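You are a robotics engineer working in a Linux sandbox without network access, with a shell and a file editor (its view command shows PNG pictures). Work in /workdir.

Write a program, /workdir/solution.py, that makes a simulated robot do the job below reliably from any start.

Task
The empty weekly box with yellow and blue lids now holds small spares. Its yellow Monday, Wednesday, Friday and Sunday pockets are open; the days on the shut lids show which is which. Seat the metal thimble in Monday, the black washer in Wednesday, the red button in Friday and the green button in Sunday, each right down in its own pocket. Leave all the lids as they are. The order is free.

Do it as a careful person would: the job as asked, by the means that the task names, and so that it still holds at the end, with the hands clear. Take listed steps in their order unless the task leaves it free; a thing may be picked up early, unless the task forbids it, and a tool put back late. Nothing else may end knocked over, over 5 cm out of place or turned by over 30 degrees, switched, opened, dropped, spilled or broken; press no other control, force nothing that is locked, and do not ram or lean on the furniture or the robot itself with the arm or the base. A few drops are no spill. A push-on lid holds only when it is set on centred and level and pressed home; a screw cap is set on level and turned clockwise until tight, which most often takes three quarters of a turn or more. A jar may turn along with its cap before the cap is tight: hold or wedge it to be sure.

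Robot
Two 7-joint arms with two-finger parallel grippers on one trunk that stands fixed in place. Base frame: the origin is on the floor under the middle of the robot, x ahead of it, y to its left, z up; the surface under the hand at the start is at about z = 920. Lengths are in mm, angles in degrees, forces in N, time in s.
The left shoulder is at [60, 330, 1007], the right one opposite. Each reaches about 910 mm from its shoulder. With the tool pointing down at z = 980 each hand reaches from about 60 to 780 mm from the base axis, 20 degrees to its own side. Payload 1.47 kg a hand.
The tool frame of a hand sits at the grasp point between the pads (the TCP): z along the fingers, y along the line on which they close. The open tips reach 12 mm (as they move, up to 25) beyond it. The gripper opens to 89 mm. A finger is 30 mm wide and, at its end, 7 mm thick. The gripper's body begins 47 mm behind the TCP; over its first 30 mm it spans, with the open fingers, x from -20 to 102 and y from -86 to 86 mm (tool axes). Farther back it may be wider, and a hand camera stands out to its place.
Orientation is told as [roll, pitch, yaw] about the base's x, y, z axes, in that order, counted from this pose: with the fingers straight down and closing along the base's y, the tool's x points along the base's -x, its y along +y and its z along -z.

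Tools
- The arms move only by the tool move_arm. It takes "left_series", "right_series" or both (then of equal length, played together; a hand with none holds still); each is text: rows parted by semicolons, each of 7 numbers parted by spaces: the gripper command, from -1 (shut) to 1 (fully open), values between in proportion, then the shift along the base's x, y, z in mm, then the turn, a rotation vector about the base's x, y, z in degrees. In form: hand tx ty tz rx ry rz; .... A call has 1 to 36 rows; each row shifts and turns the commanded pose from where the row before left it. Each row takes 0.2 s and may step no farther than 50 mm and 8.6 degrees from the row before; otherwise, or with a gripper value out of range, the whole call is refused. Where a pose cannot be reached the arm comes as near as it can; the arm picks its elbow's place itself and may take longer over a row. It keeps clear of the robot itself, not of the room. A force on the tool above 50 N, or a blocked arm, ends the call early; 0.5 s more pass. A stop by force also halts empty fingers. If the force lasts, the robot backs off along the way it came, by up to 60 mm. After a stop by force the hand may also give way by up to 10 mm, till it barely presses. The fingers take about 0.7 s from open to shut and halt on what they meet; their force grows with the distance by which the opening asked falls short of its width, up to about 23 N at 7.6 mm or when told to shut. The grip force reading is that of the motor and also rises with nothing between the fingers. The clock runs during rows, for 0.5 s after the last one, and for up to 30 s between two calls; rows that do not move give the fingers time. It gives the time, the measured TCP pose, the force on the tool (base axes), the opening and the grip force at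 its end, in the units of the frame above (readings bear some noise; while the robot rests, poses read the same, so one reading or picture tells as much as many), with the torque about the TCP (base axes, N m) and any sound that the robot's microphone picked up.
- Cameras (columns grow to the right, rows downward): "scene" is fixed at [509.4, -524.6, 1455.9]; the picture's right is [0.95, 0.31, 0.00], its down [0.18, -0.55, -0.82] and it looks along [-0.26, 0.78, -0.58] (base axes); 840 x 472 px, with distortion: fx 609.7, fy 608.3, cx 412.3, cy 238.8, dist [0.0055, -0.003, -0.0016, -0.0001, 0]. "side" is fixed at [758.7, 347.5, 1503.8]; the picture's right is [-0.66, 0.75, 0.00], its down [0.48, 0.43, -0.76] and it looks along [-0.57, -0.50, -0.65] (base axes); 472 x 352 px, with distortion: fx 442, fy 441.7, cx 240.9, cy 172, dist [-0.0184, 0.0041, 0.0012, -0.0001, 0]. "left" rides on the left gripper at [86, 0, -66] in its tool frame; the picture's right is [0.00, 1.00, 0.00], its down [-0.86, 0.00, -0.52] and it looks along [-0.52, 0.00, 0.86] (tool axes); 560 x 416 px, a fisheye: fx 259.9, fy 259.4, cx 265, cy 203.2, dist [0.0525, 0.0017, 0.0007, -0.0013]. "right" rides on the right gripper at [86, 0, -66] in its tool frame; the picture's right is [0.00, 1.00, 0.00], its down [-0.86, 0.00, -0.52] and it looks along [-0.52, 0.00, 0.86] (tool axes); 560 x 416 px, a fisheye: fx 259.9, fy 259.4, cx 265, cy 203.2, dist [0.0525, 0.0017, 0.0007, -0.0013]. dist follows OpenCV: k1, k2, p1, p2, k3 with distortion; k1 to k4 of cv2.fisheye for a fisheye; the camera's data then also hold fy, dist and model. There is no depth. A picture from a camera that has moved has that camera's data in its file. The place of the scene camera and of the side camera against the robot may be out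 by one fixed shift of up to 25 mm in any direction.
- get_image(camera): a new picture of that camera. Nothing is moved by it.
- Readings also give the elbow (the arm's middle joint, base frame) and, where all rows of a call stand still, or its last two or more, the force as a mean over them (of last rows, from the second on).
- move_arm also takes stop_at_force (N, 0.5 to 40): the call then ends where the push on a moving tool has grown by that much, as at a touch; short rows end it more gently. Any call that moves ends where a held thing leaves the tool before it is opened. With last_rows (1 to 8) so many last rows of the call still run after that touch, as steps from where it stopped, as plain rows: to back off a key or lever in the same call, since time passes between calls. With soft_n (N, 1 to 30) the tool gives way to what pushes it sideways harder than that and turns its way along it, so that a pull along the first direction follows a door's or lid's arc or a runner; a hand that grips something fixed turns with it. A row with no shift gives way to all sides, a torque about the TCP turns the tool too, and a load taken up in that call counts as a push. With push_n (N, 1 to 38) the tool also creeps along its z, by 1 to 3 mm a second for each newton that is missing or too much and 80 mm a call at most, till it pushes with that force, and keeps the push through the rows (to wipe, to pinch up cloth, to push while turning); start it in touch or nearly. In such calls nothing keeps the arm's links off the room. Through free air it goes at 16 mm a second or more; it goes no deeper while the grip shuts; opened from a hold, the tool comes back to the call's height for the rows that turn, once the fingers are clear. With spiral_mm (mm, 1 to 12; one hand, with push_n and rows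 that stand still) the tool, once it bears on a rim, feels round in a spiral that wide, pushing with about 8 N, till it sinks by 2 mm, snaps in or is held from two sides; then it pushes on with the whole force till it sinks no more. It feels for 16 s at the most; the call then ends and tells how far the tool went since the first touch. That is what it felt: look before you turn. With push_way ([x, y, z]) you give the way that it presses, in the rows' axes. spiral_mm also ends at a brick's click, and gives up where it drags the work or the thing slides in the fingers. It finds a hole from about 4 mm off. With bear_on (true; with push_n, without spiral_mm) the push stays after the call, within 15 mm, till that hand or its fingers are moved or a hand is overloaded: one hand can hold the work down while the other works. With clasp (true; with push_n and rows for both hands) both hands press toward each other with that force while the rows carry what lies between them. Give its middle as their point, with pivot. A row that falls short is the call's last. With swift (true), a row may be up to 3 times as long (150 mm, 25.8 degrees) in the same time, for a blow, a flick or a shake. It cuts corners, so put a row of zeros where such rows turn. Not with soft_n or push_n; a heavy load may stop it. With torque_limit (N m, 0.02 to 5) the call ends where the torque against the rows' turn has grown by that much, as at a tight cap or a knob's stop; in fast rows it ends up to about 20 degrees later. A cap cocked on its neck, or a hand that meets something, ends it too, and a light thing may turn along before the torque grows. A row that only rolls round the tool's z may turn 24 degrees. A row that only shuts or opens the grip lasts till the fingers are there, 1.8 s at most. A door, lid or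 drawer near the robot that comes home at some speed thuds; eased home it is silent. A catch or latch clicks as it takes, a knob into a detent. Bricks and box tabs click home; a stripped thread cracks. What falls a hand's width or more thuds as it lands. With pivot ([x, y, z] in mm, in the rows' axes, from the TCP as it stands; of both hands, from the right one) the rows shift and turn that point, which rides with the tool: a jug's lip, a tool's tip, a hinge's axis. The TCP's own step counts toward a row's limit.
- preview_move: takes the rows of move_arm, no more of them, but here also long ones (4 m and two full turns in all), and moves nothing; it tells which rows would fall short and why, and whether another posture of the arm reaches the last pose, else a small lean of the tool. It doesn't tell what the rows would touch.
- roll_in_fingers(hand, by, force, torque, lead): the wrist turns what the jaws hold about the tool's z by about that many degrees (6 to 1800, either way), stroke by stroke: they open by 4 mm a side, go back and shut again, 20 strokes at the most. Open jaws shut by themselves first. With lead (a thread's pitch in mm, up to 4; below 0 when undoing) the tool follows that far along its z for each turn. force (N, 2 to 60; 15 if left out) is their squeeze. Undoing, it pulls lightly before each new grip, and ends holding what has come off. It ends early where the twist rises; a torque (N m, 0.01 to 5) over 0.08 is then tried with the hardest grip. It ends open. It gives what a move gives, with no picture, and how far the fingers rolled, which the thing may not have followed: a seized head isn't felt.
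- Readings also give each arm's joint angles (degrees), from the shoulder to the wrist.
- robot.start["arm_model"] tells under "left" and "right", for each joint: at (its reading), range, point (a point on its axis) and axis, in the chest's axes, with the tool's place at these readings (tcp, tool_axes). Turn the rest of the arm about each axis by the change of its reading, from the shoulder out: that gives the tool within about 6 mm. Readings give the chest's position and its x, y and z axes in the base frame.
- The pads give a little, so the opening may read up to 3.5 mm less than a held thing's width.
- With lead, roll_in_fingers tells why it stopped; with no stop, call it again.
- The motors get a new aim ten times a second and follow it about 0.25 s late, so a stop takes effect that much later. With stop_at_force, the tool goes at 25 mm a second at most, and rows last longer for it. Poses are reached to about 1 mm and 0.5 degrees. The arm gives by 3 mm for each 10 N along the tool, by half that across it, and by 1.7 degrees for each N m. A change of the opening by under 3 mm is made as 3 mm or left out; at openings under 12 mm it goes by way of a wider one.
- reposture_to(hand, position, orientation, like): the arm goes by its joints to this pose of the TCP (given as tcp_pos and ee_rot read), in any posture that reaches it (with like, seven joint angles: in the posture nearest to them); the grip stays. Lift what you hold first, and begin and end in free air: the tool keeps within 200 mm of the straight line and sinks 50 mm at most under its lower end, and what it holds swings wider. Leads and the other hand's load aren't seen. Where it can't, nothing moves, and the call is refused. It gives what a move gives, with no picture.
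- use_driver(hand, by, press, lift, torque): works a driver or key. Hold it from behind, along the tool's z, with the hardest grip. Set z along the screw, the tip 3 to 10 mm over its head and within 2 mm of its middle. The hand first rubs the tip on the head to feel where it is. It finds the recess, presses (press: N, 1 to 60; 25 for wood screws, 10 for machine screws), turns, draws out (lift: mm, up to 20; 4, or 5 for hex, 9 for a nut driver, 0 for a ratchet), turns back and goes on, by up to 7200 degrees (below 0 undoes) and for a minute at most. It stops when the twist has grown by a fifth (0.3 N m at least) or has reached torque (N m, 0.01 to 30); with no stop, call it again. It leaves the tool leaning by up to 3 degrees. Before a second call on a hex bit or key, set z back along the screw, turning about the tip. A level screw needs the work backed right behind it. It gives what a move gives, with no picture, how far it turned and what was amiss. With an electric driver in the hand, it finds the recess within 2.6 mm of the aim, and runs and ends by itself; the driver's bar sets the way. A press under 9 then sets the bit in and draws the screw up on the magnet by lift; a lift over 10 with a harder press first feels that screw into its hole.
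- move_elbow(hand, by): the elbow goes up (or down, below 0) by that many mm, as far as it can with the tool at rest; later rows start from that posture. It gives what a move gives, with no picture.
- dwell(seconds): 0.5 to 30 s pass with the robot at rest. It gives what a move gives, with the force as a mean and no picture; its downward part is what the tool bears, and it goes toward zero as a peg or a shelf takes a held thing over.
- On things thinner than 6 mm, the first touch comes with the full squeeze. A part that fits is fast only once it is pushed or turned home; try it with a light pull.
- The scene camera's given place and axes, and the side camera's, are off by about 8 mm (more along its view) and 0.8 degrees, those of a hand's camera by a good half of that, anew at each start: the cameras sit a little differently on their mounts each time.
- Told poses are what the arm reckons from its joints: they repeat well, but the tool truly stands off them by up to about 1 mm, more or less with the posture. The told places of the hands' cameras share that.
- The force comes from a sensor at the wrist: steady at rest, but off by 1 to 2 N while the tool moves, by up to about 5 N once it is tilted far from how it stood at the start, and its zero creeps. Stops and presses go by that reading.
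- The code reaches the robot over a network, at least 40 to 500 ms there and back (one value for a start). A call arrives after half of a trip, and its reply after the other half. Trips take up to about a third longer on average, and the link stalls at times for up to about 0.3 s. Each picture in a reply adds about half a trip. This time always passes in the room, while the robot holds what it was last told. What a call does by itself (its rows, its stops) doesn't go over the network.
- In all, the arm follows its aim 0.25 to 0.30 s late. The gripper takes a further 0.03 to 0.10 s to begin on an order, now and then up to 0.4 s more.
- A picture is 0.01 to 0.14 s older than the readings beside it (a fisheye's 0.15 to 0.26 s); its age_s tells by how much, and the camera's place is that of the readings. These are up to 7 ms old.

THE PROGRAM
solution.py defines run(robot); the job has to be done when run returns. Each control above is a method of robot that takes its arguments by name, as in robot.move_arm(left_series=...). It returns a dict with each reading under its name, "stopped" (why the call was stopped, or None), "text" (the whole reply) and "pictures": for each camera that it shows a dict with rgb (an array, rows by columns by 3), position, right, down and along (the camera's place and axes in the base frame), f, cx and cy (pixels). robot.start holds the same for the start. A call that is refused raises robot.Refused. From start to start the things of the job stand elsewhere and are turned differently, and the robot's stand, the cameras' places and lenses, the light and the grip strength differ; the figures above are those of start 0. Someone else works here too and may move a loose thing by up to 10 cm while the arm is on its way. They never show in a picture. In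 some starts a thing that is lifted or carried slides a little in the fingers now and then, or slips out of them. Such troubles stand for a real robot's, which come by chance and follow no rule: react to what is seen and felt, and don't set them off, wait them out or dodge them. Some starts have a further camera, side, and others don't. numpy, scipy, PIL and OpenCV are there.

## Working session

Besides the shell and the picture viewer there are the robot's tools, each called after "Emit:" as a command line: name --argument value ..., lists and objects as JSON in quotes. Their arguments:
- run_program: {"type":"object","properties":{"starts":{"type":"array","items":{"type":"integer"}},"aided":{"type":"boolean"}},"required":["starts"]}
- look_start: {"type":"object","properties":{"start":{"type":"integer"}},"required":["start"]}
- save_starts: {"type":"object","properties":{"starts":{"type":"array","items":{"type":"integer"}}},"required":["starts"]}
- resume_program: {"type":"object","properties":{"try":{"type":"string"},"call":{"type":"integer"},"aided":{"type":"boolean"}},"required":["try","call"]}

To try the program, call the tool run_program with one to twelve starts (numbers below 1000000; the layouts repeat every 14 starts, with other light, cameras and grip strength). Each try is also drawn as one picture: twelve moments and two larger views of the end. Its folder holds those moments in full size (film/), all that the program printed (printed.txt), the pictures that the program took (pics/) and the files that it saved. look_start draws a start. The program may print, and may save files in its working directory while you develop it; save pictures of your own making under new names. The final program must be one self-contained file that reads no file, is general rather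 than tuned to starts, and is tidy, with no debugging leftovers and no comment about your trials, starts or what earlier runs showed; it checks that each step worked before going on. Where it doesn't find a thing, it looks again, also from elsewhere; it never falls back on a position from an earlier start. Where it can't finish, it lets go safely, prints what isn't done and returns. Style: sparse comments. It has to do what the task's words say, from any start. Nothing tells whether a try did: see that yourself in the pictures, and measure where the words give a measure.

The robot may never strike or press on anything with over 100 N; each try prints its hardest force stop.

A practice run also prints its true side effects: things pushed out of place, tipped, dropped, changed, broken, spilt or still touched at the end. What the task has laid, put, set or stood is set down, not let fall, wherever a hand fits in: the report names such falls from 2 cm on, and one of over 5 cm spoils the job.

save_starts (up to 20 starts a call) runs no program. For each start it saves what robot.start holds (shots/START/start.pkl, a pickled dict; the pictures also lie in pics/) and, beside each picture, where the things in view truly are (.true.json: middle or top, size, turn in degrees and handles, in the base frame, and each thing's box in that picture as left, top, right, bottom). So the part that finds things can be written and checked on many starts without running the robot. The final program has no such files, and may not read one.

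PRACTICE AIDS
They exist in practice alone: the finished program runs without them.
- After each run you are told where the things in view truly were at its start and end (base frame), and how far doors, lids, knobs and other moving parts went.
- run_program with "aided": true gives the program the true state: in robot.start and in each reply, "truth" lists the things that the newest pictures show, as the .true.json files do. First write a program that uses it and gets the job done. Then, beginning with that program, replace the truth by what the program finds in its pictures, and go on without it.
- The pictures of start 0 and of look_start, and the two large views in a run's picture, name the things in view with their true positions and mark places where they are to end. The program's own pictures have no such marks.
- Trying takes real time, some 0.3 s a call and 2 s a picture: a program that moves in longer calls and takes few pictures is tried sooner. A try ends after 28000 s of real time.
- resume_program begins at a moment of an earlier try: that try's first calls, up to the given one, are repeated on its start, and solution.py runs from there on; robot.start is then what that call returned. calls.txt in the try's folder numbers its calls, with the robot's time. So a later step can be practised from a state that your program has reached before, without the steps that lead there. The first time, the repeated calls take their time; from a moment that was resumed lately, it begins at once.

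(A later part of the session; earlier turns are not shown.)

View /tmp/b.png

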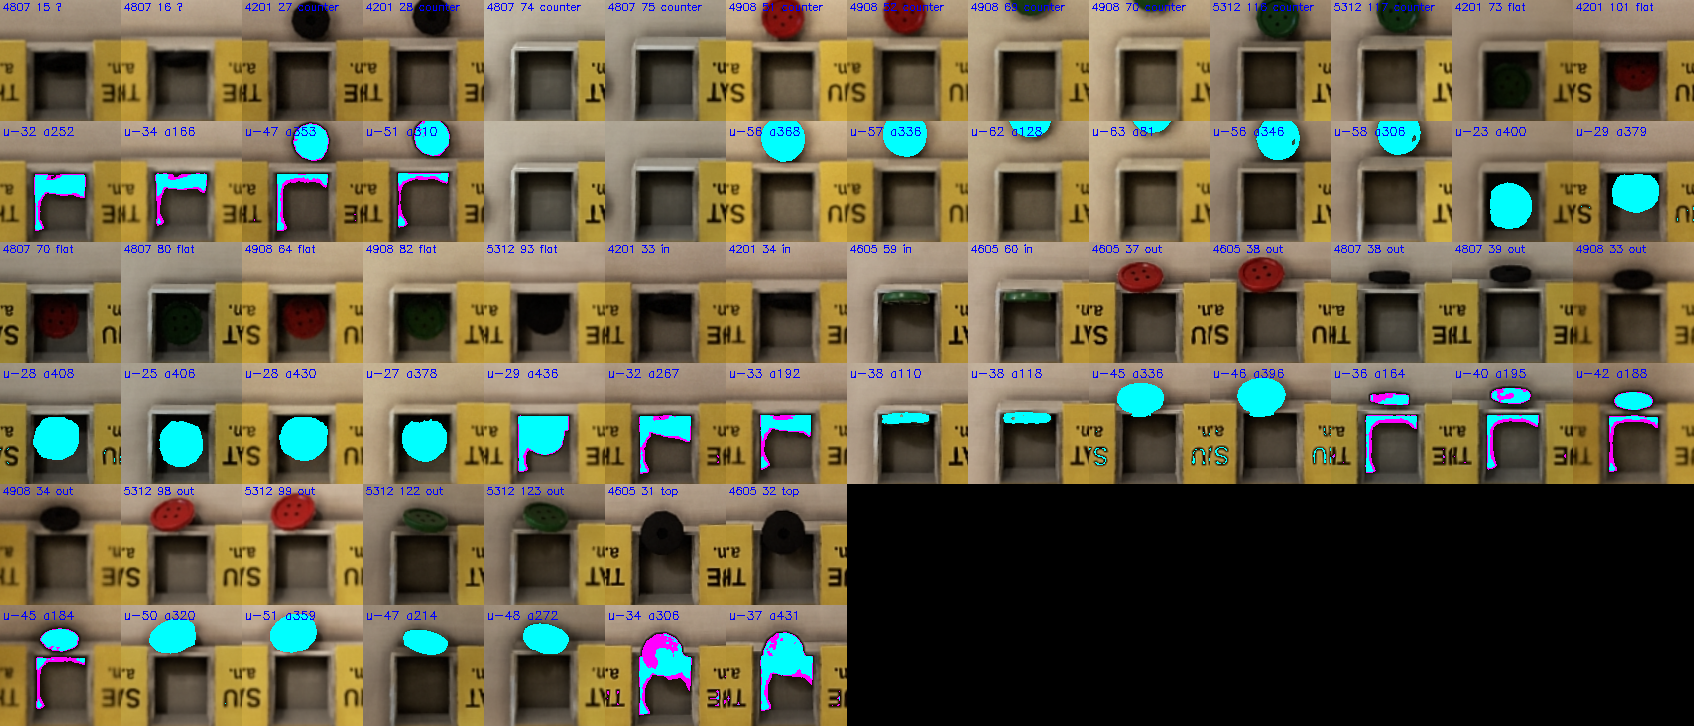

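```bash
cd /workdir/dev && cat vis.py
```

```text
"""Seats a thimble, a washer and two buttons in the open pockets of a weekly pill box.

Lengths are in mm, angles in degrees. The fingers don't fit into a pocket, so each thing is
held at the very fingertips and let go with the tips just above the shut lids.
"""
import copy
import itertools
import math
from collections import namedtuple

import cv2
import numpy as np
from scipy.optimize import least_squares
from scipy.spatial.transform import Rotation

COUNTER_Z = 920.0
UP = np.array([0.0, 0.0, 1.0])


# ---------------------------------------------------------------- shapes

def turn(yaw):
    return Rotation.from_euler("z", yaw, degrees=True).as_matrix()


def unit(v):
    return v / (np.linalg.norm(v, axis=-1, keepdims=True) + 1e-9)


def cuboid(xs, ys, zs):
    return np.array([[x, y, z] for x in xs for y in ys for z in zs], float)


def lathe(*rings):
    angles = np.linspace(0, 2 * np.pi, 32, endpoint=False)
    return np.array([[r * np.cos(a), r * np.sin(a), h] for r, h in rings for a in angles])


def lid(v, angle):
    plate = cuboid((-41.5, 0.3), (-15.05, 15.05), (-0.85, 0.85))
    return Rotation.from_euler("y", angle, degrees=True).apply(plate) + [-3.0, v, 19.15]


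# The box's frame: u runs from the yellow row to the blue row, v from Sunday to Monday, h up from its foot.
# A box pose is x, y, the z of its foot, and yaw.
BOX_HALF = np.array([44.5, 113.0])
POCKET_U, POCKET_FLOOR, SHUT_TOP, OPEN_TOP = -21.0, 2.0, 20.0, 61.0
OPEN_V = {"Monday": 96.0, "Wednesday": 32.0, "Friday": -32.0, "Sunday": -96.0}
SHUT_V = (64.0, 0.0, -64.0)
LIDS = [lid(v, 0) for v in SHUT_V] + [lid(v, 85) for v in OPEN_V.values()]
BOX_PIECES = ([cuboid((-43, 43), (v - 16, v + 16), (0, SHUT_TOP)) for v in range(-96, 97, 32)]
              + [cuboid((-9, 0), (v - 16, v + 16), (SHUT_TOP, OPEN_TOP)) for v in OPEN_V.values()])

# colour names the cue that sets a thing off. grip_at is how far above its foot the fingertips take it; below
# zero they brush the counter, which keeps them from riding up over a disc's rim.
# The jaws are sent to its width less squeeze: no farther, so that they don't flick it away if it slips.
Thing = namedtuple("Thing", "name day colour width height grip_at squeeze")
THIMBLE = Thing("thimble", "Monday", "metal", 19.0, 21.0, 7.5, 6.0)
DISC_HEIGHT = 4.0
DISCS = (Thing("black washer", "Wednesday", "black", 22.0, DISC_HEIGHT, -0.7, 4.0),
         Thing("red button", "Friday", "red", 25.0, DISC_HEIGHT, -0.7, 2.5),
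         Thing("green button", "Sunday", "green", 25.0, DISC_HEIGHT, -0.7, 2.5))
THINGS = (THIMBLE, *DISCS)

# Where a thing is: the point under its middle, how well it fitted, and the heading of a thimble on its side.
Spot = namedtuple("Spot", "point score heading")


def shape_of(thing, heading=None):
    if thing is not THIMBLE:
        return lathe((thing.width / 2 - 0.5, 1), (thing.width / 2 - 0.5, thing.height - 1))
    shape = lathe((9.3, 0), (7.6, 15), (6.0, 18.5), (3.0, 20.6))
    if heading is None:
        return shape
    shape = Rotation.from_euler("yz", [96, heading], degrees=True).apply(shape - 10 * UP)
    return shape - shape[:, 2].min() * UP


def to_room(box, points):
    return np.asarray(points, float) @ turn(box[3]).T + box[:3]


def to_box(box, points):
    return (np.asarray(points, float) - box[:3]) @ turn(box[3])


def pocket_of(box, thing):
    return to_room(box, [POCKET_U, OPEN_V[thing.day], POCKET_FLOOR])


# A finger, piece by piece: from and to which height above its tip, and how thick.
FINGER = ((0, 20, 7), (20, 42, 11), (42, 54, 20), (54, 80, 33))
FINGER_HALF_WIDTH = 15.0
# A thing is taken this far ahead of the TCP, so that the fingers stay off the open lid when it is over its pocket.
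AHEAD = 6.0


def tip_reach(opening):
    """How far the fingertips stand beyond the TCP; their linkage swings them out as they shut."""
    return math.sqrt(55.0 ** 2 - (opening / 2 - 8.9) ** 2) - 30.0


# ---------------------------------------------------------------- pictures

def sample(image, px):
    flat = px.astype(np.float32).reshape(-1, px.shape[-2], 2)
    return cv2.remap(image, flat, None, cv2.INTER_LINEAR, borderValue=0).reshape(px.shape[:-1] + image.shape[2:])


def level_grid(centre, half, z, step):
    xs, ys = (c + np.arange(-h, h + step / 2, step) for c, h in zip(centre, half))
    return np.stack(np.meshgrid(xs, ys, [z], indexing="ij"), -1)[:, :, 0]


def masked_mean(image, shown, area):
    """The mean of what is shown under the area laid on each pixel, and which share of it is shown."""
    kernel = area.astype(np.float32) / area.sum()
    share = cv2.filter2D(shown, -1, kernel, borderType=cv2.BORDER_CONSTANT)
    total = cv2.filter2D(image * shown, -1, kernel, borderType=cv2.BORDER_CONSTANT)
    return total / np.maximum(share, 0.05), share


def ramp(image, low, high):
    return np.clip((image - low) / (high - low), 0, 1).astype(np.float32)


class View:
    """A hand camera's picture. mount corrects the camera's told place: a shift and a turn in its own axes."""

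    def __init__(self, picture, mount, tcp, tool_axes, opening):
        self.told_position = np.array(picture["position"], float)
        self.told_axes = np.array([picture["right"], picture["down"], picture["along"]], float)
        self.focal = np.array([picture["f"], picture["fy"]])
        self.centre = np.array([picture["cx"], picture["cy"]])
        self.dist = picture["dist"]
        self.tcp, self.tool_axes, self.opening = tcp, tool_axes, opening
        self.rgb = cv2.GaussianBlur(picture["rgb"].astype(np.float32), (0, 0), 0.7)
        r, g, b = np.moveaxis(self.rgb, 2, 0)
        self.yellow = cv2.morphologyEx((np.minimum(r, g) - b) / (g + b + 40), cv2.MORPH_CLOSE, np.ones((5, 5)))
        self.blue = (b - r) / (r + b + 40)
        self.set_mount(mount)
        self.mask_gripper()

    def set_mount(self, mount):
        self.position = self.told_position + mount[:3] @ self.told_axes
        self.axes = Rotation.from_rotvec(mount[3:], degrees=True).as_matrix() @ self.told_axes

    def project(self, points):
        q = (points - self.position) @ self.axes.T
        r = np.hypot(q[..., 0], q[..., 1]) + 1e-9
        angle = np.minimum(np.arctan2(r, q[..., 2]), 1.5)
        bent = angle * np.polyval([*self.dist[::-1], 1.0], angle ** 2)
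        return q[..., :2] * (bent / r)[..., None] * self.focal + self.centre

    def mask_gripper(self):
        """shown is 1 where the picture shows the room, 0 on the gripper and outside the lens's circle."""
        mask = np.zeros(self.rgb.shape[:2], np.uint8)
        cv2.circle(mask, tuple(int(c) for c in self.centre), int(1.12 * self.focal[0]), 1, -1)
        mask[int(0.86 * len(mask)):] = 0
        tip, half = tip_reach(self.opening), self.opening / 2
        for low, high, thick in FINGER:
            for side in (-1, 1):
                piece = cuboid((-FINGER_HALF_WIDTH, FINGER_HALF_WIDTH), (side * half, side * (half + thick)),
                               (tip - low, tip - high))
                self.blot(mask, self.tcp + piece @ self.tool_axes.T)
        self.shown = cv2.erode(mask, np.ones((5, 5)), borderValue=0).astype(np.float32)

    def blot(self, mask, corners):
        cv2.fillConvexPoly(mask, cv2.convexHull(self.project(corners).round().astype(np.int32)), 0)

    def without(self, box):
        """The same view with the box masked, too."""
        view = copy.copy(self)
        view.shown = self.shown.copy()
        for corners in BOX_PIECES:
            self.blot(view.shown, to_room(box, corners))
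        return view

    def shows(self, px):
        return (sample(self.shown, px) > 0.9).astype(np.float32)

    def cues(self, near):
        """Colour cues, balanced on the counter's colour round a point."""
        px = self.project(level_grid(near, (130, 130), near[2], 5))
        colours = sample(self.rgb, px)[self.shows(px) > 0]
        if len(colours) < 50:
            colours = self.rgb[self.shown > 0]
        bright = colours[colours.sum(1) >= np.percentile(colours.sum(1), 35)]
        r, g, b = np.moveaxis(self.rgb / np.median(bright, 0), 2, 0)
        total = r + g + b + 0.15
        light = np.log(total / 3.15)
        tint = (np.maximum(np.maximum(r, g), b) - np.minimum(np.minimum(r, g), b)) / total
        warmth = np.log((r + g + 0.06) / (2 * b + 0.06))
        span = int(np.clip(16 * self.focal[0] / np.linalg.norm(near - self.position), 7, 31))
        glint = cv2.morphologyEx(light, cv2.MORPH_TOPHAT, cv2.getStructuringElement(cv2.MORPH_ELLIPSE, (span, span)))
        return {"red": (r - np.maximum(g, b)) / total / 0.4, "green": (g - np.maximum(r, b)) / total / 0.15,
                "black": -light, "metal": warmth / 0.12 - light / 0.8,
                "light": light, "tint": tint, "warmth": warmth, "glint": glint,
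                "counter": ramp(-tint, -0.11, -0.06) * ramp(light, -1.0, -0.7)}


# ---------------------------------------------------------------- finding the box

def lid_outlines(view, box):
    """Points on the yellow lids' silhouettes: box-frame places, outward pixel normals, lid numbers."""
    eye = to_box(box, view.position)
    hulls = [cv2.convexHull(view.project(to_room(box, corners)).astype(np.float32)) for corners in LIDS]
    found = []
    for number, corners in enumerate(LIDS):
        middle = corners.mean(0)
        faces = {(bit, on): corners[[i for i in range(8) if i & bit == on]].mean(0)
                 for bit in (1, 2, 4) for on in (0, bit)}
        facing = {key: (face - middle) @ (eye - face) > 0 for key, face in faces.items()}
        for i, bit in ((i, bit) for i in range(8) for bit in (2, 4) if not i & bit):
            if sum(facing[other, i & other] for other in (1, 2, 4) if other != bit) != 1:
                continue
            points = np.linspace(corners[i], corners[i | bit], 11)[1:-1]
            px = view.project(to_room(box, points))
            normals = unit(np.gradient(px, axis=0))[:, ::-1] * [1, -1]
            normals *= np.sign((px[4] - view.project(to_room(box, middle))) @ normals[4])
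            for point, outside, normal in zip(points, px + 2 * normals, normals):
                if all(cv2.pointPolygonTest(hull, tuple(outside), True) < -4
                       for other, hull in enumerate(hulls) if other != number):
                    found.append((*point, *normal, number))
    found = np.array(found).reshape(-1, 6)
    return found[:, :3], found[:, 3:5], found[:, 5].astype(int)


Edges = namedtuple("Edges", "points px normals tried hit")


def lid_edges(view, box, reach):
    """Looks up to reach pixels across the lids' outlines for the end of the yellow. tried and hit count by lid."""
    points, normals, numbers = lid_outlines(view, box)
    if not len(points):
        return Edges(points, normals, normals, np.zeros(len(LIDS)), np.zeros(len(LIDS)))
    px = view.project(to_room(box, points))
    offsets = np.arange(-reach - 1.5, reach + 1.6, 0.5)
    lines = px[:, None] + offsets[:, None] * normals[:, None]
    tried = view.shows(lines).min(1) > 0
    profile = sample(view.yellow, lines)
    fall = profile[:, :-4] - profile[:, 4:]
    best = fall[:, 1:-1].argmax(1) + 1
    before, peak, after = (fall[np.arange(len(px)), best + k] for k in (-1, 0, 1))
    hit = tried & (peak > 0.055) & (peak >= before) & (peak >= after)
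    offset = offsets[best + 2] + 0.25 * (after - before) / (2 * peak - before - after + 1e-6)
    counts = (np.bincount(numbers[which], minlength=len(LIDS)) for which in (tried, hit))
    return Edges(points[hit], (px + offset[:, None] * normals)[hit], normals[hit], *counts)


def edge_misses(view, box, edges):
    return ((view.project(to_room(box, edges.points)) - edges.px) * edges.normals).sum(1)


def fit_box(view, box, free_height=False, fewest_lids=3):
    """Draws a box pose onto the lids' edges. Gives None unless the lids in sight then fit."""
    box = np.array(box, float)
    stiffness = np.array([0.02, 0.02, 0.02 if free_height else 30.0, 0.05])
    for reach in (8, 6, 4, 3):
        edges = lid_edges(view, box, reach)
        if len(edges.px) < 30:
            return None
        box = box + least_squares(lambda d: np.r_[edge_misses(view, box + d, edges), d * stiffness],
                                  np.zeros(4), loss="soft_l1", f_scale=0.5).x
    edges = lid_edges(view, box, 3)
    in_sight = edges.tried >= 12
    # An open lid may stand before something yellow, so only the shut ones must each show.
    missing = (in_sight & (edges.hit < 0.3 * edges.tried))[:len(SHUT_V)]
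    fits = (in_sight.sum() >= fewest_lids and edges.hit.sum() >= 0.7 * edges.tried.sum() and not missing.any()
            and np.median(np.abs(edge_misses(view, box, edges))) < 1.3)
    return box if fits else None


def still_there(view, box):
    """Whether the lids' edges that a view shows, however few, are where the box's pose puts them."""
    edges = lid_edges(view, box, 6)
    return edges.hit.sum() >= 0.6 * edges.tried.sum()


def rough_box(view, foot_z):
    """The best match, at any yaw, for three shut yellow lids beside a blue row; None if there is none."""
    step = 3.0
    grid = level_grid((520, 0), (330, 510), foot_z + SHUT_TOP, step)
    px = view.project(grid)
    shown = view.shows(px)
    yellow, blue = ramp(sample(view.yellow, px), 0.13, 0.25), ramp(sample(view.blue, px), -0.02, 0.08)
    patch = level_grid((0, 0), (150, 150), 0, step)
    best, best_score = None, 0.12
    for yaw in range(-180, 180, 5):
        u, v, _ = np.moveaxis(patch @ turn(yaw), 2, 0)
        row = (np.abs(u + 23.5) < 19) & (np.abs(v) < 144)
        shut = row & (np.min([np.abs(v - at) for at in SHUT_V], 0) < 15)
        on_lids, share = masked_mean(yellow, shown, shut)
        between = masked_mean(yellow, shown, row & ~shut & (u < -18))[0]
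        behind = masked_mean(blue, shown, (np.abs(u - 24) < 20) & (np.abs(v) < BOX_HALF[1]))[0]
        score = np.maximum(on_lids - 0.7 * between, 0) * np.minimum(behind, 0.6) * np.minimum(share + 0.3, 1)
        at = np.unravel_index(score.argmax(), score.shape)
        if score[at] > best_score:
            best, best_score = np.array([*grid[at][:2], foot_z, yaw]), score[at]
    return best


def find_box(view, last, free_height=False):
    """The box's pose, near its last one or else anywhere in the view; None if it isn't seen."""
    box = None if last is None else fit_box(view, last, free_height)
    if box is None:
        rough = rough_box(view, COUNTER_Z if last is None else last[2])
        box = None if rough is None else fit_box(view, rough, free_height)
    return box


def calibrate(views, boxes, felt_z=None):
    """The camera's mount and the box's pose that explain all the views together, or None if none do."""
    views = [copy.copy(view) for view in views]
    edges = [lid_edges(view, box, 4) for view, box in zip(views, boxes)]

    def misses(x):
        for view in views:
            view.set_mount(x[:6])
        priors = [x[:3] / 10, x[3:6], [] if felt_z is None else np.full(100, x[8] - felt_z)]
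        return np.concatenate([edge_misses(view, x[6:], e) for view, e in zip(views, edges)] + priors)

    x = np.r_[np.zeros(6), boxes[0]]
    for _ in range(2):
        x = least_squares(misses, x, loss="soft_l1", f_scale=0.5).x
        worst = np.percentile(np.abs(misses(x)), 80)
        for view in views:
            view.mask_gripper()
        edges = [lid_edges(view, x[6:], 3) for view in views]
    if worst > 1.5 or any(e.hit.sum() < 0.6 * e.tried.sum() for e in edges):
        return None
    return x[:6], x[6:]


# ---------------------------------------------------------------- finding the things

def outline(view, points, count=48):
    """Evenly spaced pixels on a convex shape's silhouette, and their outward normals."""
    hull = cv2.convexHull(view.project(points).astype(np.float32))[:, 0]
    ring = np.vstack([hull, hull[:1]])
    length = np.r_[0, np.cumsum(np.linalg.norm(np.diff(ring, axis=0), axis=1))]
    at = np.linspace(0, length[-1], count, endpoint=False)
    px = np.stack([np.interp(at, length, ring[:, k]) for k in (0, 1)], 1)
    normals = unit(np.roll(px, -1, 0) - np.roll(px, 1, 0))[:, ::-1] * [1, -1]
    return px, normals * np.sign(((px - px.mean(0)) * normals).sum())


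def fit_shape(view, cue, shape, point, reach):
    """Slides a shape on its level till the cue drops best across its silhouette. Gives its point and a score to 1."""
    point, score = np.array(point, float), 0.0
    for span, step in ((reach, 1.0), (1.0, 0.25)):
        shifts = level_grid((0, 0), (span, span), 0, step).reshape(-1, 3)
        middle = point + shape.mean(0)
        px, normals = outline(view, point + shape)
        px = px + (view.project(middle + shifts) - view.project(middle))[:, None]
        inner, outer = px - 1.5 * normals, px + 1.5 * normals
        shown = view.shows(inner) * view.shows(outer)
        drop = np.tanh(2 * (sample(cue, inner) - sample(cue, outer)))
        scores = (drop * shown).sum(1) / np.maximum(shown.sum(1), 0.5 * len(normals))
        point, score = point + shifts[scores.argmax()], scores.max()
    return point, float(score)


def fit_thing(view, cue, thing, point, reach, may_lie):
    spot = Spot(*fit_shape(view, cue, shape_of(thing), point, reach), None)
    if thing is THIMBLE and may_lie:
        lying = max((Spot(*fit_shape(view, cue, shape_of(thing, heading), spot.point, 5), heading)
                     for heading in range(0, 360, 20)), key=lambda s: s.score)
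        if lying.score > spot.score + 0.05:
            return lying
    return spot


def inner_pixels(view, thing, spot):
    px, _ = outline(view, spot.point + shape_of(thing, spot.heading))
    return px.mean(0) + np.linspace(0.1, 0.8, 8)[:, None, None] * (px - px.mean(0))


def within(view, cues, thing, spot):
    """The cues' values inside a spot's silhouette, or None if much of it is hidden."""
    px = inner_pixels(view, thing, spot)
    shown = view.shows(px) > 0
    return {name: sample(cue, px)[shown] for name, cue in cues.items()} if shown.mean() > 0.7 else None


def looks_like(thing, spot, inside):
    if inside is None:
        return False
    light, tint = np.median(inside["light"]), np.median(inside["tint"])
    if thing is THIMBLE:
        # Only its dome is sure to glint; on its side it has to be told by its outline.
        distinct = inside["glint"].max() > 0.28 or (spot.heading is not None and spot.score > 0.7)
        return distinct and light > -0.9 and np.percentile(inside["tint"], 85) < 0.14
    if thing.colour == "black":
        return light < -1.3 and tint < 0.12
    return np.median(inside[thing.colour]) > 0.5


def find_thing(view, thing, box, centre, half, may_lie=False):
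    """The thing's best match on the counter within half of centre, or None."""
    view, step, radius = view.without(box), 1.5, thing.width / 2
    cues = view.cues(np.array([*centre[:2], box[2]]))
    grid = level_grid(centre, np.add(half, 25), box[2] + 0.6 * thing.height, step)
    px = view.project(grid)
    shown = view.shows(px)
    flat = {name: sample(cue, px) for name, cue in cues.items()}
    if thing is THIMBLE:
        # It mirrors the counter, so it shows a deeper shade of the counter's own colour.
        warmth = cv2.morphologyEx(flat["warmth"], cv2.MORPH_CLOSE, np.ones((7, 7)))
        usual = cv2.medianBlur((ramp(warmth, -0.5, 0.5) * 255).astype(np.uint8), 31) / 255 - 0.5
        grey = ramp(-flat["tint"], -0.17, -0.12) * ramp(flat["light"], -1.2, -0.9)
        strength, cue = ramp(warmth - usual, 0.015, 0.07) * grey, cues["metal"]
    elif thing.colour == "black":
        strength, cue = ramp(flat["black"], 0.8, 1.3) * ramp(-flat["tint"], -0.2, -0.12), cues["black"]
    else:
        strength, cue = ramp(flat[thing.colour], 0.25, 0.65), cues[thing.colour] + cues["black"] / 2
    distance = np.linalg.norm(level_grid((0, 0), (30, 30), 0, step), axis=2)
    ring = (distance > radius + 5) & (distance < radius + 12)
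    filled, share = masked_mean(strength, shown, distance < radius - 1)
    around = masked_mean(strength, shown, ring)[0]
    bare = masked_mean(flat["counter"], shown, ring)[0]
    promise = (filled - around) * (bare > 0.6) * (share > 0.6)
    peaks = np.argwhere((promise == cv2.dilate(promise, np.ones((11, 11)))) & (promise > 0.6))
    spots = []
    for at in sorted(map(tuple, peaks), key=lambda at: -promise[at])[:6]:
        spot = fit_thing(view, cue, thing, [*grid[at][:2], box[2]], 7, may_lie)
        if spot.score > 0.55 and looks_like(thing, spot, within(view, cues, thing, spot)):
            spots.append((spot.score + promise[at] + bare[at], spot))
    return max(spots, key=lambda s: s[0])[1] if spots else None


def in_pocket(view, thing, box):
    """Whether enough of the thing's grey pocket shows its colour, or for the thimble its shine."""
    name, level, share = {"metal": ("light", -0.35, 0.03), "black": ("black", 2.1, 0.38)}.get(
        thing.colour, (thing.colour, 0.25, 0.28))
    floor = level_grid((POCKET_U, OPEN_V[thing.day]), (16, 12), min(POCKET_FLOOR + thing.height, 18), 1)
    cue = view.cues(to_room(box, [-100, 0, 0]))[name]
    return (sample(cue, view.project(to_room(box, floor))) > level).mean() > share


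def held_offset(view, thing, box, ahead):
    """Where a held disc sits ahead of and beside the TCP, along the box's u and v; None if that doesn't show."""
    expected = view.tcp + turn(box[3]) @ [ahead, 0, -tip_reach(view.opening)]
    cue = view.cues(np.array([*view.tcp[:2], box[2]]))["black"]
    point, score = fit_shape(view, cue, shape_of(thing), expected, 8)
    ahead, beside, _ = (point - view.tcp) @ turn(box[3])
    return np.array([ahead, beside]) if score > 0.75 and abs(beside) < 2.5 else None


def way_is_clear(views, box, way):
    """Whether the views show only bare counter and flat things along a way of points."""
    middle, half = (way.min(0) + way.max(0)) / 2, np.ptp(way, axis=0)[:2] / 2 + 50
    grid = level_grid(middle, half, box[2], 3)
    swept = np.zeros(grid.shape[:2], bool)
    for start, end in zip(way, way[1:]):
        along, across = (grid - start) @ unit(end - start), (grid - start) @ np.cross(UP, unit(end - start))
        swept |= (along > 0) & (along < np.linalg.norm(end - start) + 34) & (np.abs(across) < 34)
    swept &= (np.abs(to_box(box, grid)[..., :2]) > BOX_HALF + 15).any(-1)
    swept &= np.linalg.norm(grid - way[0], axis=-1) > 32
    unseen, taken = np.ones_like(swept), np.zeros_like(swept)
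    for view in views:
        px = view.project(grid)
        shown = cv2.erode(view.without(box).shows(px), np.ones((5, 5))) > 0
        unseen &= ~shown
        taken |= shown & (sample(view.cues(middle)["counter"], px) < 0.5)
        for spot in filter(None, (find_thing(view, disc, box, middle, half) for disc in DISCS)):
            swept &= np.linalg.norm(grid - spot.point, axis=-1) > 19
    return not cv2.erode((swept & (unseen | taken)).astype(np.uint8), np.ones((3, 3))).any()
```

```bash
cd /workdir/dev && cat ctl.py
```

```text
# ---------------------------------------------------------------- the arms

SHOULDERS = {"left": np.array([60.0, 330.0]), "right": np.array([60.0, -330.0])}
EASY_REACH = 600.0
FULL_OPENING, PICK_OPENING = 88.8, 38.0


class Setback(Exception):
    """A step did not work out."""


class NotFound(Setback):
    """A search of the whole counter did not turn a thing up."""


def require(condition, otherwise):
    if not condition:
        raise Setback(otherwise)


class Arm:
    def __init__(self, robot, side):
        self.robot, self.side = robot, side
        self.outward = 1 if side == "left" else -1
        self.mount = np.zeros(6)
        self.asked_opening = FULL_OPENING
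        self.read(robot.start)
        self.aim = self.tcp

    def read(self, reply):
        self.tcp = np.array(reply[f"{self.side}_tcp_pos"], float)
        self.attitude = Rotation.from_euler("xyz", reply[f"{self.side}_ee_rot"], degrees=True)
        self.force = np.array(reply[f"{self.side}_force"], float)
        self.opening = reply[f"{self.side}_width"]
        self.grip_force = reply[f"{self.side}_finger_force"]

    def holds(self):
        return self.opening > self.asked_opening + 1.2 or self.grip_force > 2.5

    def distance(self, points):
        return max(np.linalg.norm(point[:2] - SHOULDERS[self.side]) for point in points)

    def series(self, to, yaw, pitch, step):
        shift, spin = to - self.aim, np.zeros(3)
        if yaw is not None:
            attitude = Rotation.from_euler("yz", [pitch, yaw], degrees=True)
            spin = (attitude * self.attitude.inv()).as_rotvec(degrees=True)
        count = min(math.ceil(max(np.linalg.norm(shift) / step, np.linalg.norm(spin) / 8, 1)), 35)
        grip = 2 * self.asked_opening / FULL_OPENING - 1
        rows = [[grip, *shift / count, *spin / count]] * count + [[grip] + [0] * 6]
        return {f"{self.side}_series": ";".join(" ".join(f"{value:.4f}" for value in row) for row in rows)}

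    def reaches(self, to, yaw):
        return "fall short" not in self.robot.preview_move(**self.series(to, yaw, 0, 40))["text"]

    def send(self, to, yaw=None, pitch=0, step=40, **stops):
        """Moves in a straight line. Gives whether it got there without a stop."""
        reply = self.robot.move_arm(**self.series(to, yaw, pitch, step), **stops)
        self.read(reply)
        arrived = reply["stopped"] is None and np.linalg.norm(self.tcp - to) < 4
        # Counting half of each miss takes out the arm's steady offset without chasing its play.
        self.aim = (to + self.tcp) / 2 if arrived else self.tcp
        return arrived

    def move(self, to, yaw=None, **how):
        require(self.send(to, yaw, **how), f"the {self.side} hand was stopped on its way")

    def settle(self, to, yaw):
        for _ in range(4):
            self.move(to, yaw, step=3, stop_at_force=3)
            if np.linalg.norm((self.tcp - to)[:2]) < 0.6:
                return

    def lower(self, z, force):
        """Creeps down to a height. Gives whether it touched something first."""
        return not self.send(np.array([*self.aim[:2], z]), step=1, stop_at_force=force)

    def rise(self, z):
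        if self.tcp[2] < z - 5:
            self.send(np.array([*self.aim[:2], z]), step=25)

    def grip(self, opening):
        self.asked_opening = opening
        self.send(self.aim)

    def look(self):
        picture = self.robot.get_image(camera=self.side)["pictures"][self.side]
        return View(picture, self.mount, self.tcp, self.attitude.as_matrix() @ np.diag([-1, 1, -1]), self.opening)

    def park(self):
        place = np.array([300, self.outward * 380, COUNTER_Z + 230])
        if np.linalg.norm(self.tcp - place) > 10:
            self.rise(COUNTER_Z + 180)
            self.asked_opening = FULL_OPENING
            self.send(place, 0)


# ---------------------------------------------------------------- planning

LANE_U, LANE_V = -85.0, 155.0


def heading_of(yaw):
    return turn(yaw)[:, 0]


def footprint(tcp, yaw, thick, margin=0.0):
    """Points on the counter's level under both fingers, opened for a pick."""
    along = np.linspace(-1, 1, 9) * (FINGER_HALF_WIDTH + margin)
    across = PICK_OPENING / 2 + np.linspace(0, thick + margin, 5)
    return tcp + cuboid(along, np.r_[across, -across], [0]) @ turn(yaw).T


def gap_to(points, middle, half):
    beyond = np.abs(points[:, :2] - middle) - half
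    return (np.linalg.norm(np.maximum(beyond, 0), axis=1) + np.minimum(beyond.max(1), 0)).min()


def room_for_fingers(box, tcp, yaw):
    """The least gap between the fingers, with their tips on the counter, and the box or its open lids."""
    gaps = []
    for low, _, thick in FINGER:
        points = to_box(box, footprint(tcp, yaw, thick))
        gaps.append(gap_to(points, (-4.5, 0), (4, BOX_HALF[1])))
        if low <= SHUT_TOP:
            gaps.append(gap_to(points, (0, 0), BOX_HALF))
    return min(gaps)


def grips(arm, view, box, spot):
    """The ways in which the fingers fit round a thing, the best first: a yaw, and how far it is ahead of the TCP."""
    counter = view.cues(spot.point)["counter"]
    rated = []
    for yaw, ahead in itertools.product(box[3] + arm.outward * np.arange(-30, 150, 15), (AHEAD, 9.0, -9.0)):
        tcp = spot.point - ahead * heading_of(yaw)
        room = room_for_fingers(box, tcp, yaw)
        px = view.project(footprint(tcp, yaw, FINGER[1][2], margin=4))
        clutter = np.mean((1 - sample(counter, px)) * view.shows(px))
        askew = 0 if spot.heading is None else abs(math.sin(math.radians(yaw - spot.heading)))
        awkward = abs(yaw - box[3]) / 200 + abs(ahead - AHEAD) / 8
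        if room > 1:
            rated.append((min(room, 9) / 6 - 3 * clutter - 3 * askew - awkward, yaw, ahead))
    return [grip for _, *grip in sorted(rated, reverse=True)]


def way_to_pocket(box, thing, tcp, yaw):
    """The u, v and yaw of each stop from a grip to before the thing's pocket: round the box, never over it."""
    u, v, _ = to_box(box, tcp)
    way = [(u, v, yaw)]
    if u > -BOX_HALF[0] and abs(v) < LANE_V:
        v = math.copysign(LANE_V, v)
        way.append((u, v, yaw))
    if not LANE_U - 30 < u < LANE_U + 3:
        way.append((LANE_U, v, yaw))
    return way + [(LANE_U, OPEN_V[thing.day], box[3])]


# ---------------------------------------------------------------- the job

# Heights over the counter: of the TCP for looking, of the fingertips for letting go, of clutter to carry things over.
SURVEY_HEIGHT, HOVER_HEIGHT, LOW_HEIGHT, RELEASE_HEIGHT, CLUTTER_HEIGHT = 180.0, 100.0, 55.0, 21.6, 35.0
# Places of the TCP in the box's frame, with v and yaw counted toward the arm's own side.
CALIBRATION_POSES = ((-31, 20, 100, -30, 0), (-31, 20, 100, 60, 0), (-51, 20, 110, 0, -20), (-60, 60, 180, 0, 0))
SURVEY_PLACES = ((-60, 60), (-170, 40), (-130, 240), (20, 220))
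ATTEMPTS = 6

# A thing in the hand: the opening on it, how far it is ahead of the TCP, and how far it may hang below the fingertips.
Hold = namedtuple("Hold", "thing opening ahead hang")


class Job:
    def __init__(self, robot):
        self.arms = [Arm(robot, side) for side in SHOULDERS]
        self.arm = None
        self.box = None
        self.box_views = None
        self.handled = set()
        self.way_back = []
        self.felt_z = None

    def sight_box(self):
        """Gets a first idea of the box's pose, from where the hands stand or else from a sweep over the counter."""
        for place in (None, (480, 60), (600, 60), (380, 60), (480, 280)):
            for arm in self.arms:
                if place is not None:
                    self.park_all_but(arm)
                    arm.send(np.array([place[0], arm.outward * place[1], COUNTER_Z + 230]), 0)
                box = find_box(arm.look(), None, free_height=True)
                if box is not None:
                    self.box = np.array([*box[:2], COUNTER_Z, box[3]])
                    return
        raise Setback("the box was not found")

    def park_all_but(self, arm):
        for other in self.arms:
            if other is not arm:
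                other.park()

    def hand_over_to(self, arm):
        """Makes an arm the working one, and learns from views of the box how its camera really sits."""
        if arm is self.arm:
            return
        self.arm = None
        self.park_all_but(arm)
        arm.mount, views, boxes = np.zeros(6), [], []
        for u, v, h, yaw, pitch in CALIBRATION_POSES:
            arm.send(to_room(self.box, [u, arm.outward * v, h]), self.box[3] + arm.outward * yaw, pitch)
            view = arm.look()
            box = find_box(view, self.box, free_height=True)
            if box is not None:
                views.append(view)
                boxes.append(box)
        result = calibrate(views, boxes, self.felt_z) if len(views) >= 3 else None
        if result is None:
            self.box = None
            raise Setback(f"the {arm.side} camera's views of the box don't agree")
        arm.mount, self.box = result
        self.arm, self.box_views = arm, (views, boxes)

    def note_counter(self, z):
        """Takes the counter's felt height, which also pins down the camera's place better than sight alone."""
        require(self.felt_z is None or z < self.felt_z + 2.5, "the fingers came down on something")
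        self.felt_z = self.box[2] = z
        result = calibrate(*self.box_views, z)
        if result is not None:
            self.arm.mount = result[0]

    def arm_for(self, *points):
        arm = self.arm
        if arm and arm.distance(points) < EASY_REACH and arm.reaches(points[0] + HOVER_HEIGHT * UP, self.box[3]):
            return arm
        return min(self.arms, key=lambda arm: arm.distance(points))

    def look(self):
        """A view from the working hand. The box's pose is brought up to date if the view shows it."""
        view = self.arm.look()
        box = find_box(view, self.box)
        if box is not None:
            self.box = box
        return view

    def find(self, view, thing, centre, half):
        spot = find_thing(view, thing, self.box, centre, half, may_lie=thing in self.handled)
        return spot if spot is not None and to_box(self.box, spot.point)[0] < BOX_HALF[0] + 60 else None

    def sightings(self, thing):
        """Surveys the counter from place after place, and yields each view and spot where the thing seems to show."""
        first = self.arm or self.arm_for(pocket_of(self.box, thing))
        for arm in sorted(self.arms, key=lambda arm: arm is not first):
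            for u, v in SURVEY_PLACES:
                self.hand_over_to(arm)
                arm.asked_opening = FULL_OPENING
                arm.send(to_room(self.box, [u, arm.outward * v, SURVEY_HEIGHT]), self.box[3])
                view = self.look()
                spot = self.find(view, thing, to_room(self.box, [-100, 0, 0]), (190, 400))
                if spot is not None:
                    yield view, spot

    def hover_over(self, thing):
        """Brings the working hand over the thing, following it if it is moved. Gives two views and its spot."""
        for survey, spot in self.sightings(thing):
            for _ in range(4):
                self.hand_over_to(self.arm_for(spot.point, pocket_of(self.box, thing)))
                self.arm.asked_opening = PICK_OPENING
                self.arm.send(spot.point + HOVER_HEIGHT * UP, self.box[3])
                view = self.look()
                spot, before = self.find(view, thing, spot.point, (130, 130)), spot
                if spot is None:
                    break
                if np.linalg.norm(spot.point - before.point) < 25:
                    return (survey, view), spot
        raise NotFound("it was not found")

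    def approach(self, thing, spot, yaw, ahead):
        """Brings the open fingers just over the thing. Gives its spot as seen from there."""
        arm, tcp = self.arm, spot.point - ahead * heading_of(yaw)
        arm.move(tcp + HOVER_HEIGHT * UP, yaw)
        arm.move(tcp + LOW_HEIGHT * UP, yaw, step=5, stop_at_force=4)
        view = arm.look()
        if view.without(self.box).shows(inner_pixels(view, thing, spot)).mean() < 0.9:
            return spot
        seen = self.find(view, thing, spot.point, (20, 20))
        require(seen is not None and np.linalg.norm(seen.point - spot.point) < 7, "it is no longer where it was seen")
        return seen

    def take(self, thing, spot, yaw, ahead):
        """Feels for the counter with the fingertips, backs off to the thing's grip height and shuts on it."""
        arm, reach = self.arm, tip_reach(PICK_OPENING)
        arm.move(spot.point - ahead * heading_of(yaw) + (reach + 6) * UP, yaw, step=5, stop_at_force=4)
        require(arm.lower(self.box[2] + reach - 8, 2.5), "the counter was not felt")
        self.note_counter(arm.tcp[2] - reach)
        grip_at = thing.grip_at if spot.heading is None else 2.0
        grasp = np.array([*arm.aim[:2], self.tcp_z(grip_at, thing.width)])
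        arm.move(grasp, yaw)
        self.handled.add(thing)
        self.way_back = [(grasp, yaw)]
        arm.grip(thing.width - thing.squeeze)
        if arm.holds() and arm.grip_force < 8:
            arm.grip(arm.asked_opening - 3)
        require(arm.holds() and arm.opening < thing.width + 1.2 and arm.force[2] < 5, "the grip did not sit right")
        if ahead < 0:
            self.way_back = [(grasp + 25 * heading_of(yaw), yaw)]
            raise Setback("it has to be drawn away from the box first")
        return Hold(thing, arm.opening, ahead, grip_at + 6 if thing is THIMBLE else 0)

    def tcp_z(self, tip_height, opening):
        return self.felt_z + tip_height + tip_reach(opening)

    def carry(self, hold, u, v, yaw, over):
        """Carries the thing no higher than it takes to clear what is that tall, so that a slip drops it little."""
        arm = self.arm
        to = to_room(self.box, [u, v, 0])
        to[2] = self.tcp_z(over + 3.3 + hold.hang, arm.opening)
        arrived = arm.send(to, yaw, step=20)
        require(arm.holds(), "it slipped out of the fingers")
        require(abs(arm.opening - hold.opening) < (2.0 if hold.thing is THIMBLE else 0.8), "it shifted in the fingers")
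        require(arrived, "the hand was stopped while carrying it")
        self.way_back.append((to, yaw))

    def fetch(self, thing):
        """Picks the thing up and brings it before its pocket. Gives the hold, and the height that it clears."""
        views, spot = self.hover_over(thing)
        grip = next((grip for grip in grips(self.arm, views[-1], self.box, spot)
                     if self.arm.reaches(spot.point + LOW_HEIGHT * UP, grip[0])), None)
        require(grip is not None, "there is no room for the fingers round it")
        yaw, ahead = grip
        spot = self.approach(thing, spot, yaw, ahead)
        way = way_to_pocket(self.box, thing, spot.point - ahead * heading_of(yaw), yaw)
        clear = way_is_clear(views, self.box, to_room(self.box, [(u, v, 0) for u, v, _ in way]))
        over = DISC_HEIGHT if clear else CLUTTER_HEIGHT
        hold = self.take(thing, spot, yaw, ahead)
        for stop in way:
            self.carry(hold, *stop, over)
        return hold, over

    def put_in(self, hold, over):
        arm, thing = self.arm, hold.thing
        view = arm.look()
        require(still_there(view, self.box), "the box is no longer where it was seen")
        offset = None if thing is THIMBLE else held_offset(view, thing, self.box, hold.ahead)
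        ahead, beside = (hold.ahead, 0) if offset is None else offset
        require(ahead > 1.5, "it sits too far back in the fingers")
        u, v = POCKET_U - max(ahead + 1, 5), OPEN_V[thing.day] - beside
        for stop in (LANE_U, u):
            self.carry(hold, stop, v, self.box[3], max(over, SHUT_TOP))
        view = arm.look()
        box = fit_box(view, self.box, fewest_lids=2)
        require(box is not None or still_there(view, self.box), "the box is no longer where it was seen")
        self.box = self.box if box is None else box
        release_z = self.tcp_z(RELEASE_HEIGHT, arm.opening)
        arm.settle(np.array([*to_room(self.box, [u, v, 0])[:2], min(arm.aim[2], release_z + 5)]), self.box[3])
        if arm.lower(release_z, 2):
            require(arm.tcp[2] < release_z + 2, "it met something above the pocket")
        arm.grip(arm.opening + 6)
        arm.move(arm.aim - 5 * heading_of(self.box[3]) + 55 * UP, step=20)

    def back_off(self):
        """Sets a held thing down where it was taken from, and lifts the hand clear."""
        arm = self.arm
        if arm is None:
            return
        for to, yaw in self.way_back[:0:-1]:
            if arm.holds():
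                arm.send(to, yaw, step=20)
        if arm.holds():
            arm.send(*self.way_back[0], step=4, stop_at_force=3)
        if arm.asked_opening < PICK_OPENING:
            arm.grip(PICK_OPENING)
        arm.rise(COUNTER_Z + HOVER_HEIGHT)

    def is_seated(self, thing):
        self.hand_over_to(self.arm_for(pocket_of(self.box, thing)))
        for u in (15, -5):
            self.arm.asked_opening = FULL_OPENING
            self.arm.rise(self.box[2] + HOVER_HEIGHT)
            self.arm.send(to_room(self.box, [u, OPEN_V[thing.day], HOVER_HEIGHT]), self.box[3])
            if in_pocket(self.look(), thing, self.box):
                return True
        return False

    def seat(self, thing):
        """Tries till the thing is seen in its pocket. Gives whether it is."""
        for attempt in range(ATTEMPTS + 1):
            try:
                if self.box is None:
                    self.sight_box()
                if thing in self.handled and self.is_seated(thing):
                    return True
                if attempt < ATTEMPTS:
                    self.put_in(*self.fetch(thing))
            except Setback as setback:
                print(f"{thing.name}: {setback}")
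                self.back_off()
                if isinstance(setback, NotFound):
                    break
        return False


def run(robot):
    job, left = Job(robot), list(THINGS)
    try:
        # The second round is for a thing that another one lay in the way of.
        for thing in THINGS + THINGS:
            if thing in left and job.seat(thing):
                left.remove(thing)
    except robot.Refused as refusal:
        print(f"The robot refused a move: {refusal}")
        job.back_off()
    job.park_all_but(None)
    for thing in left:
        print(f"Not done: the {thing.name} is not seated in {thing.day}.")
    if not left:
        print("All four things are seated.")
```

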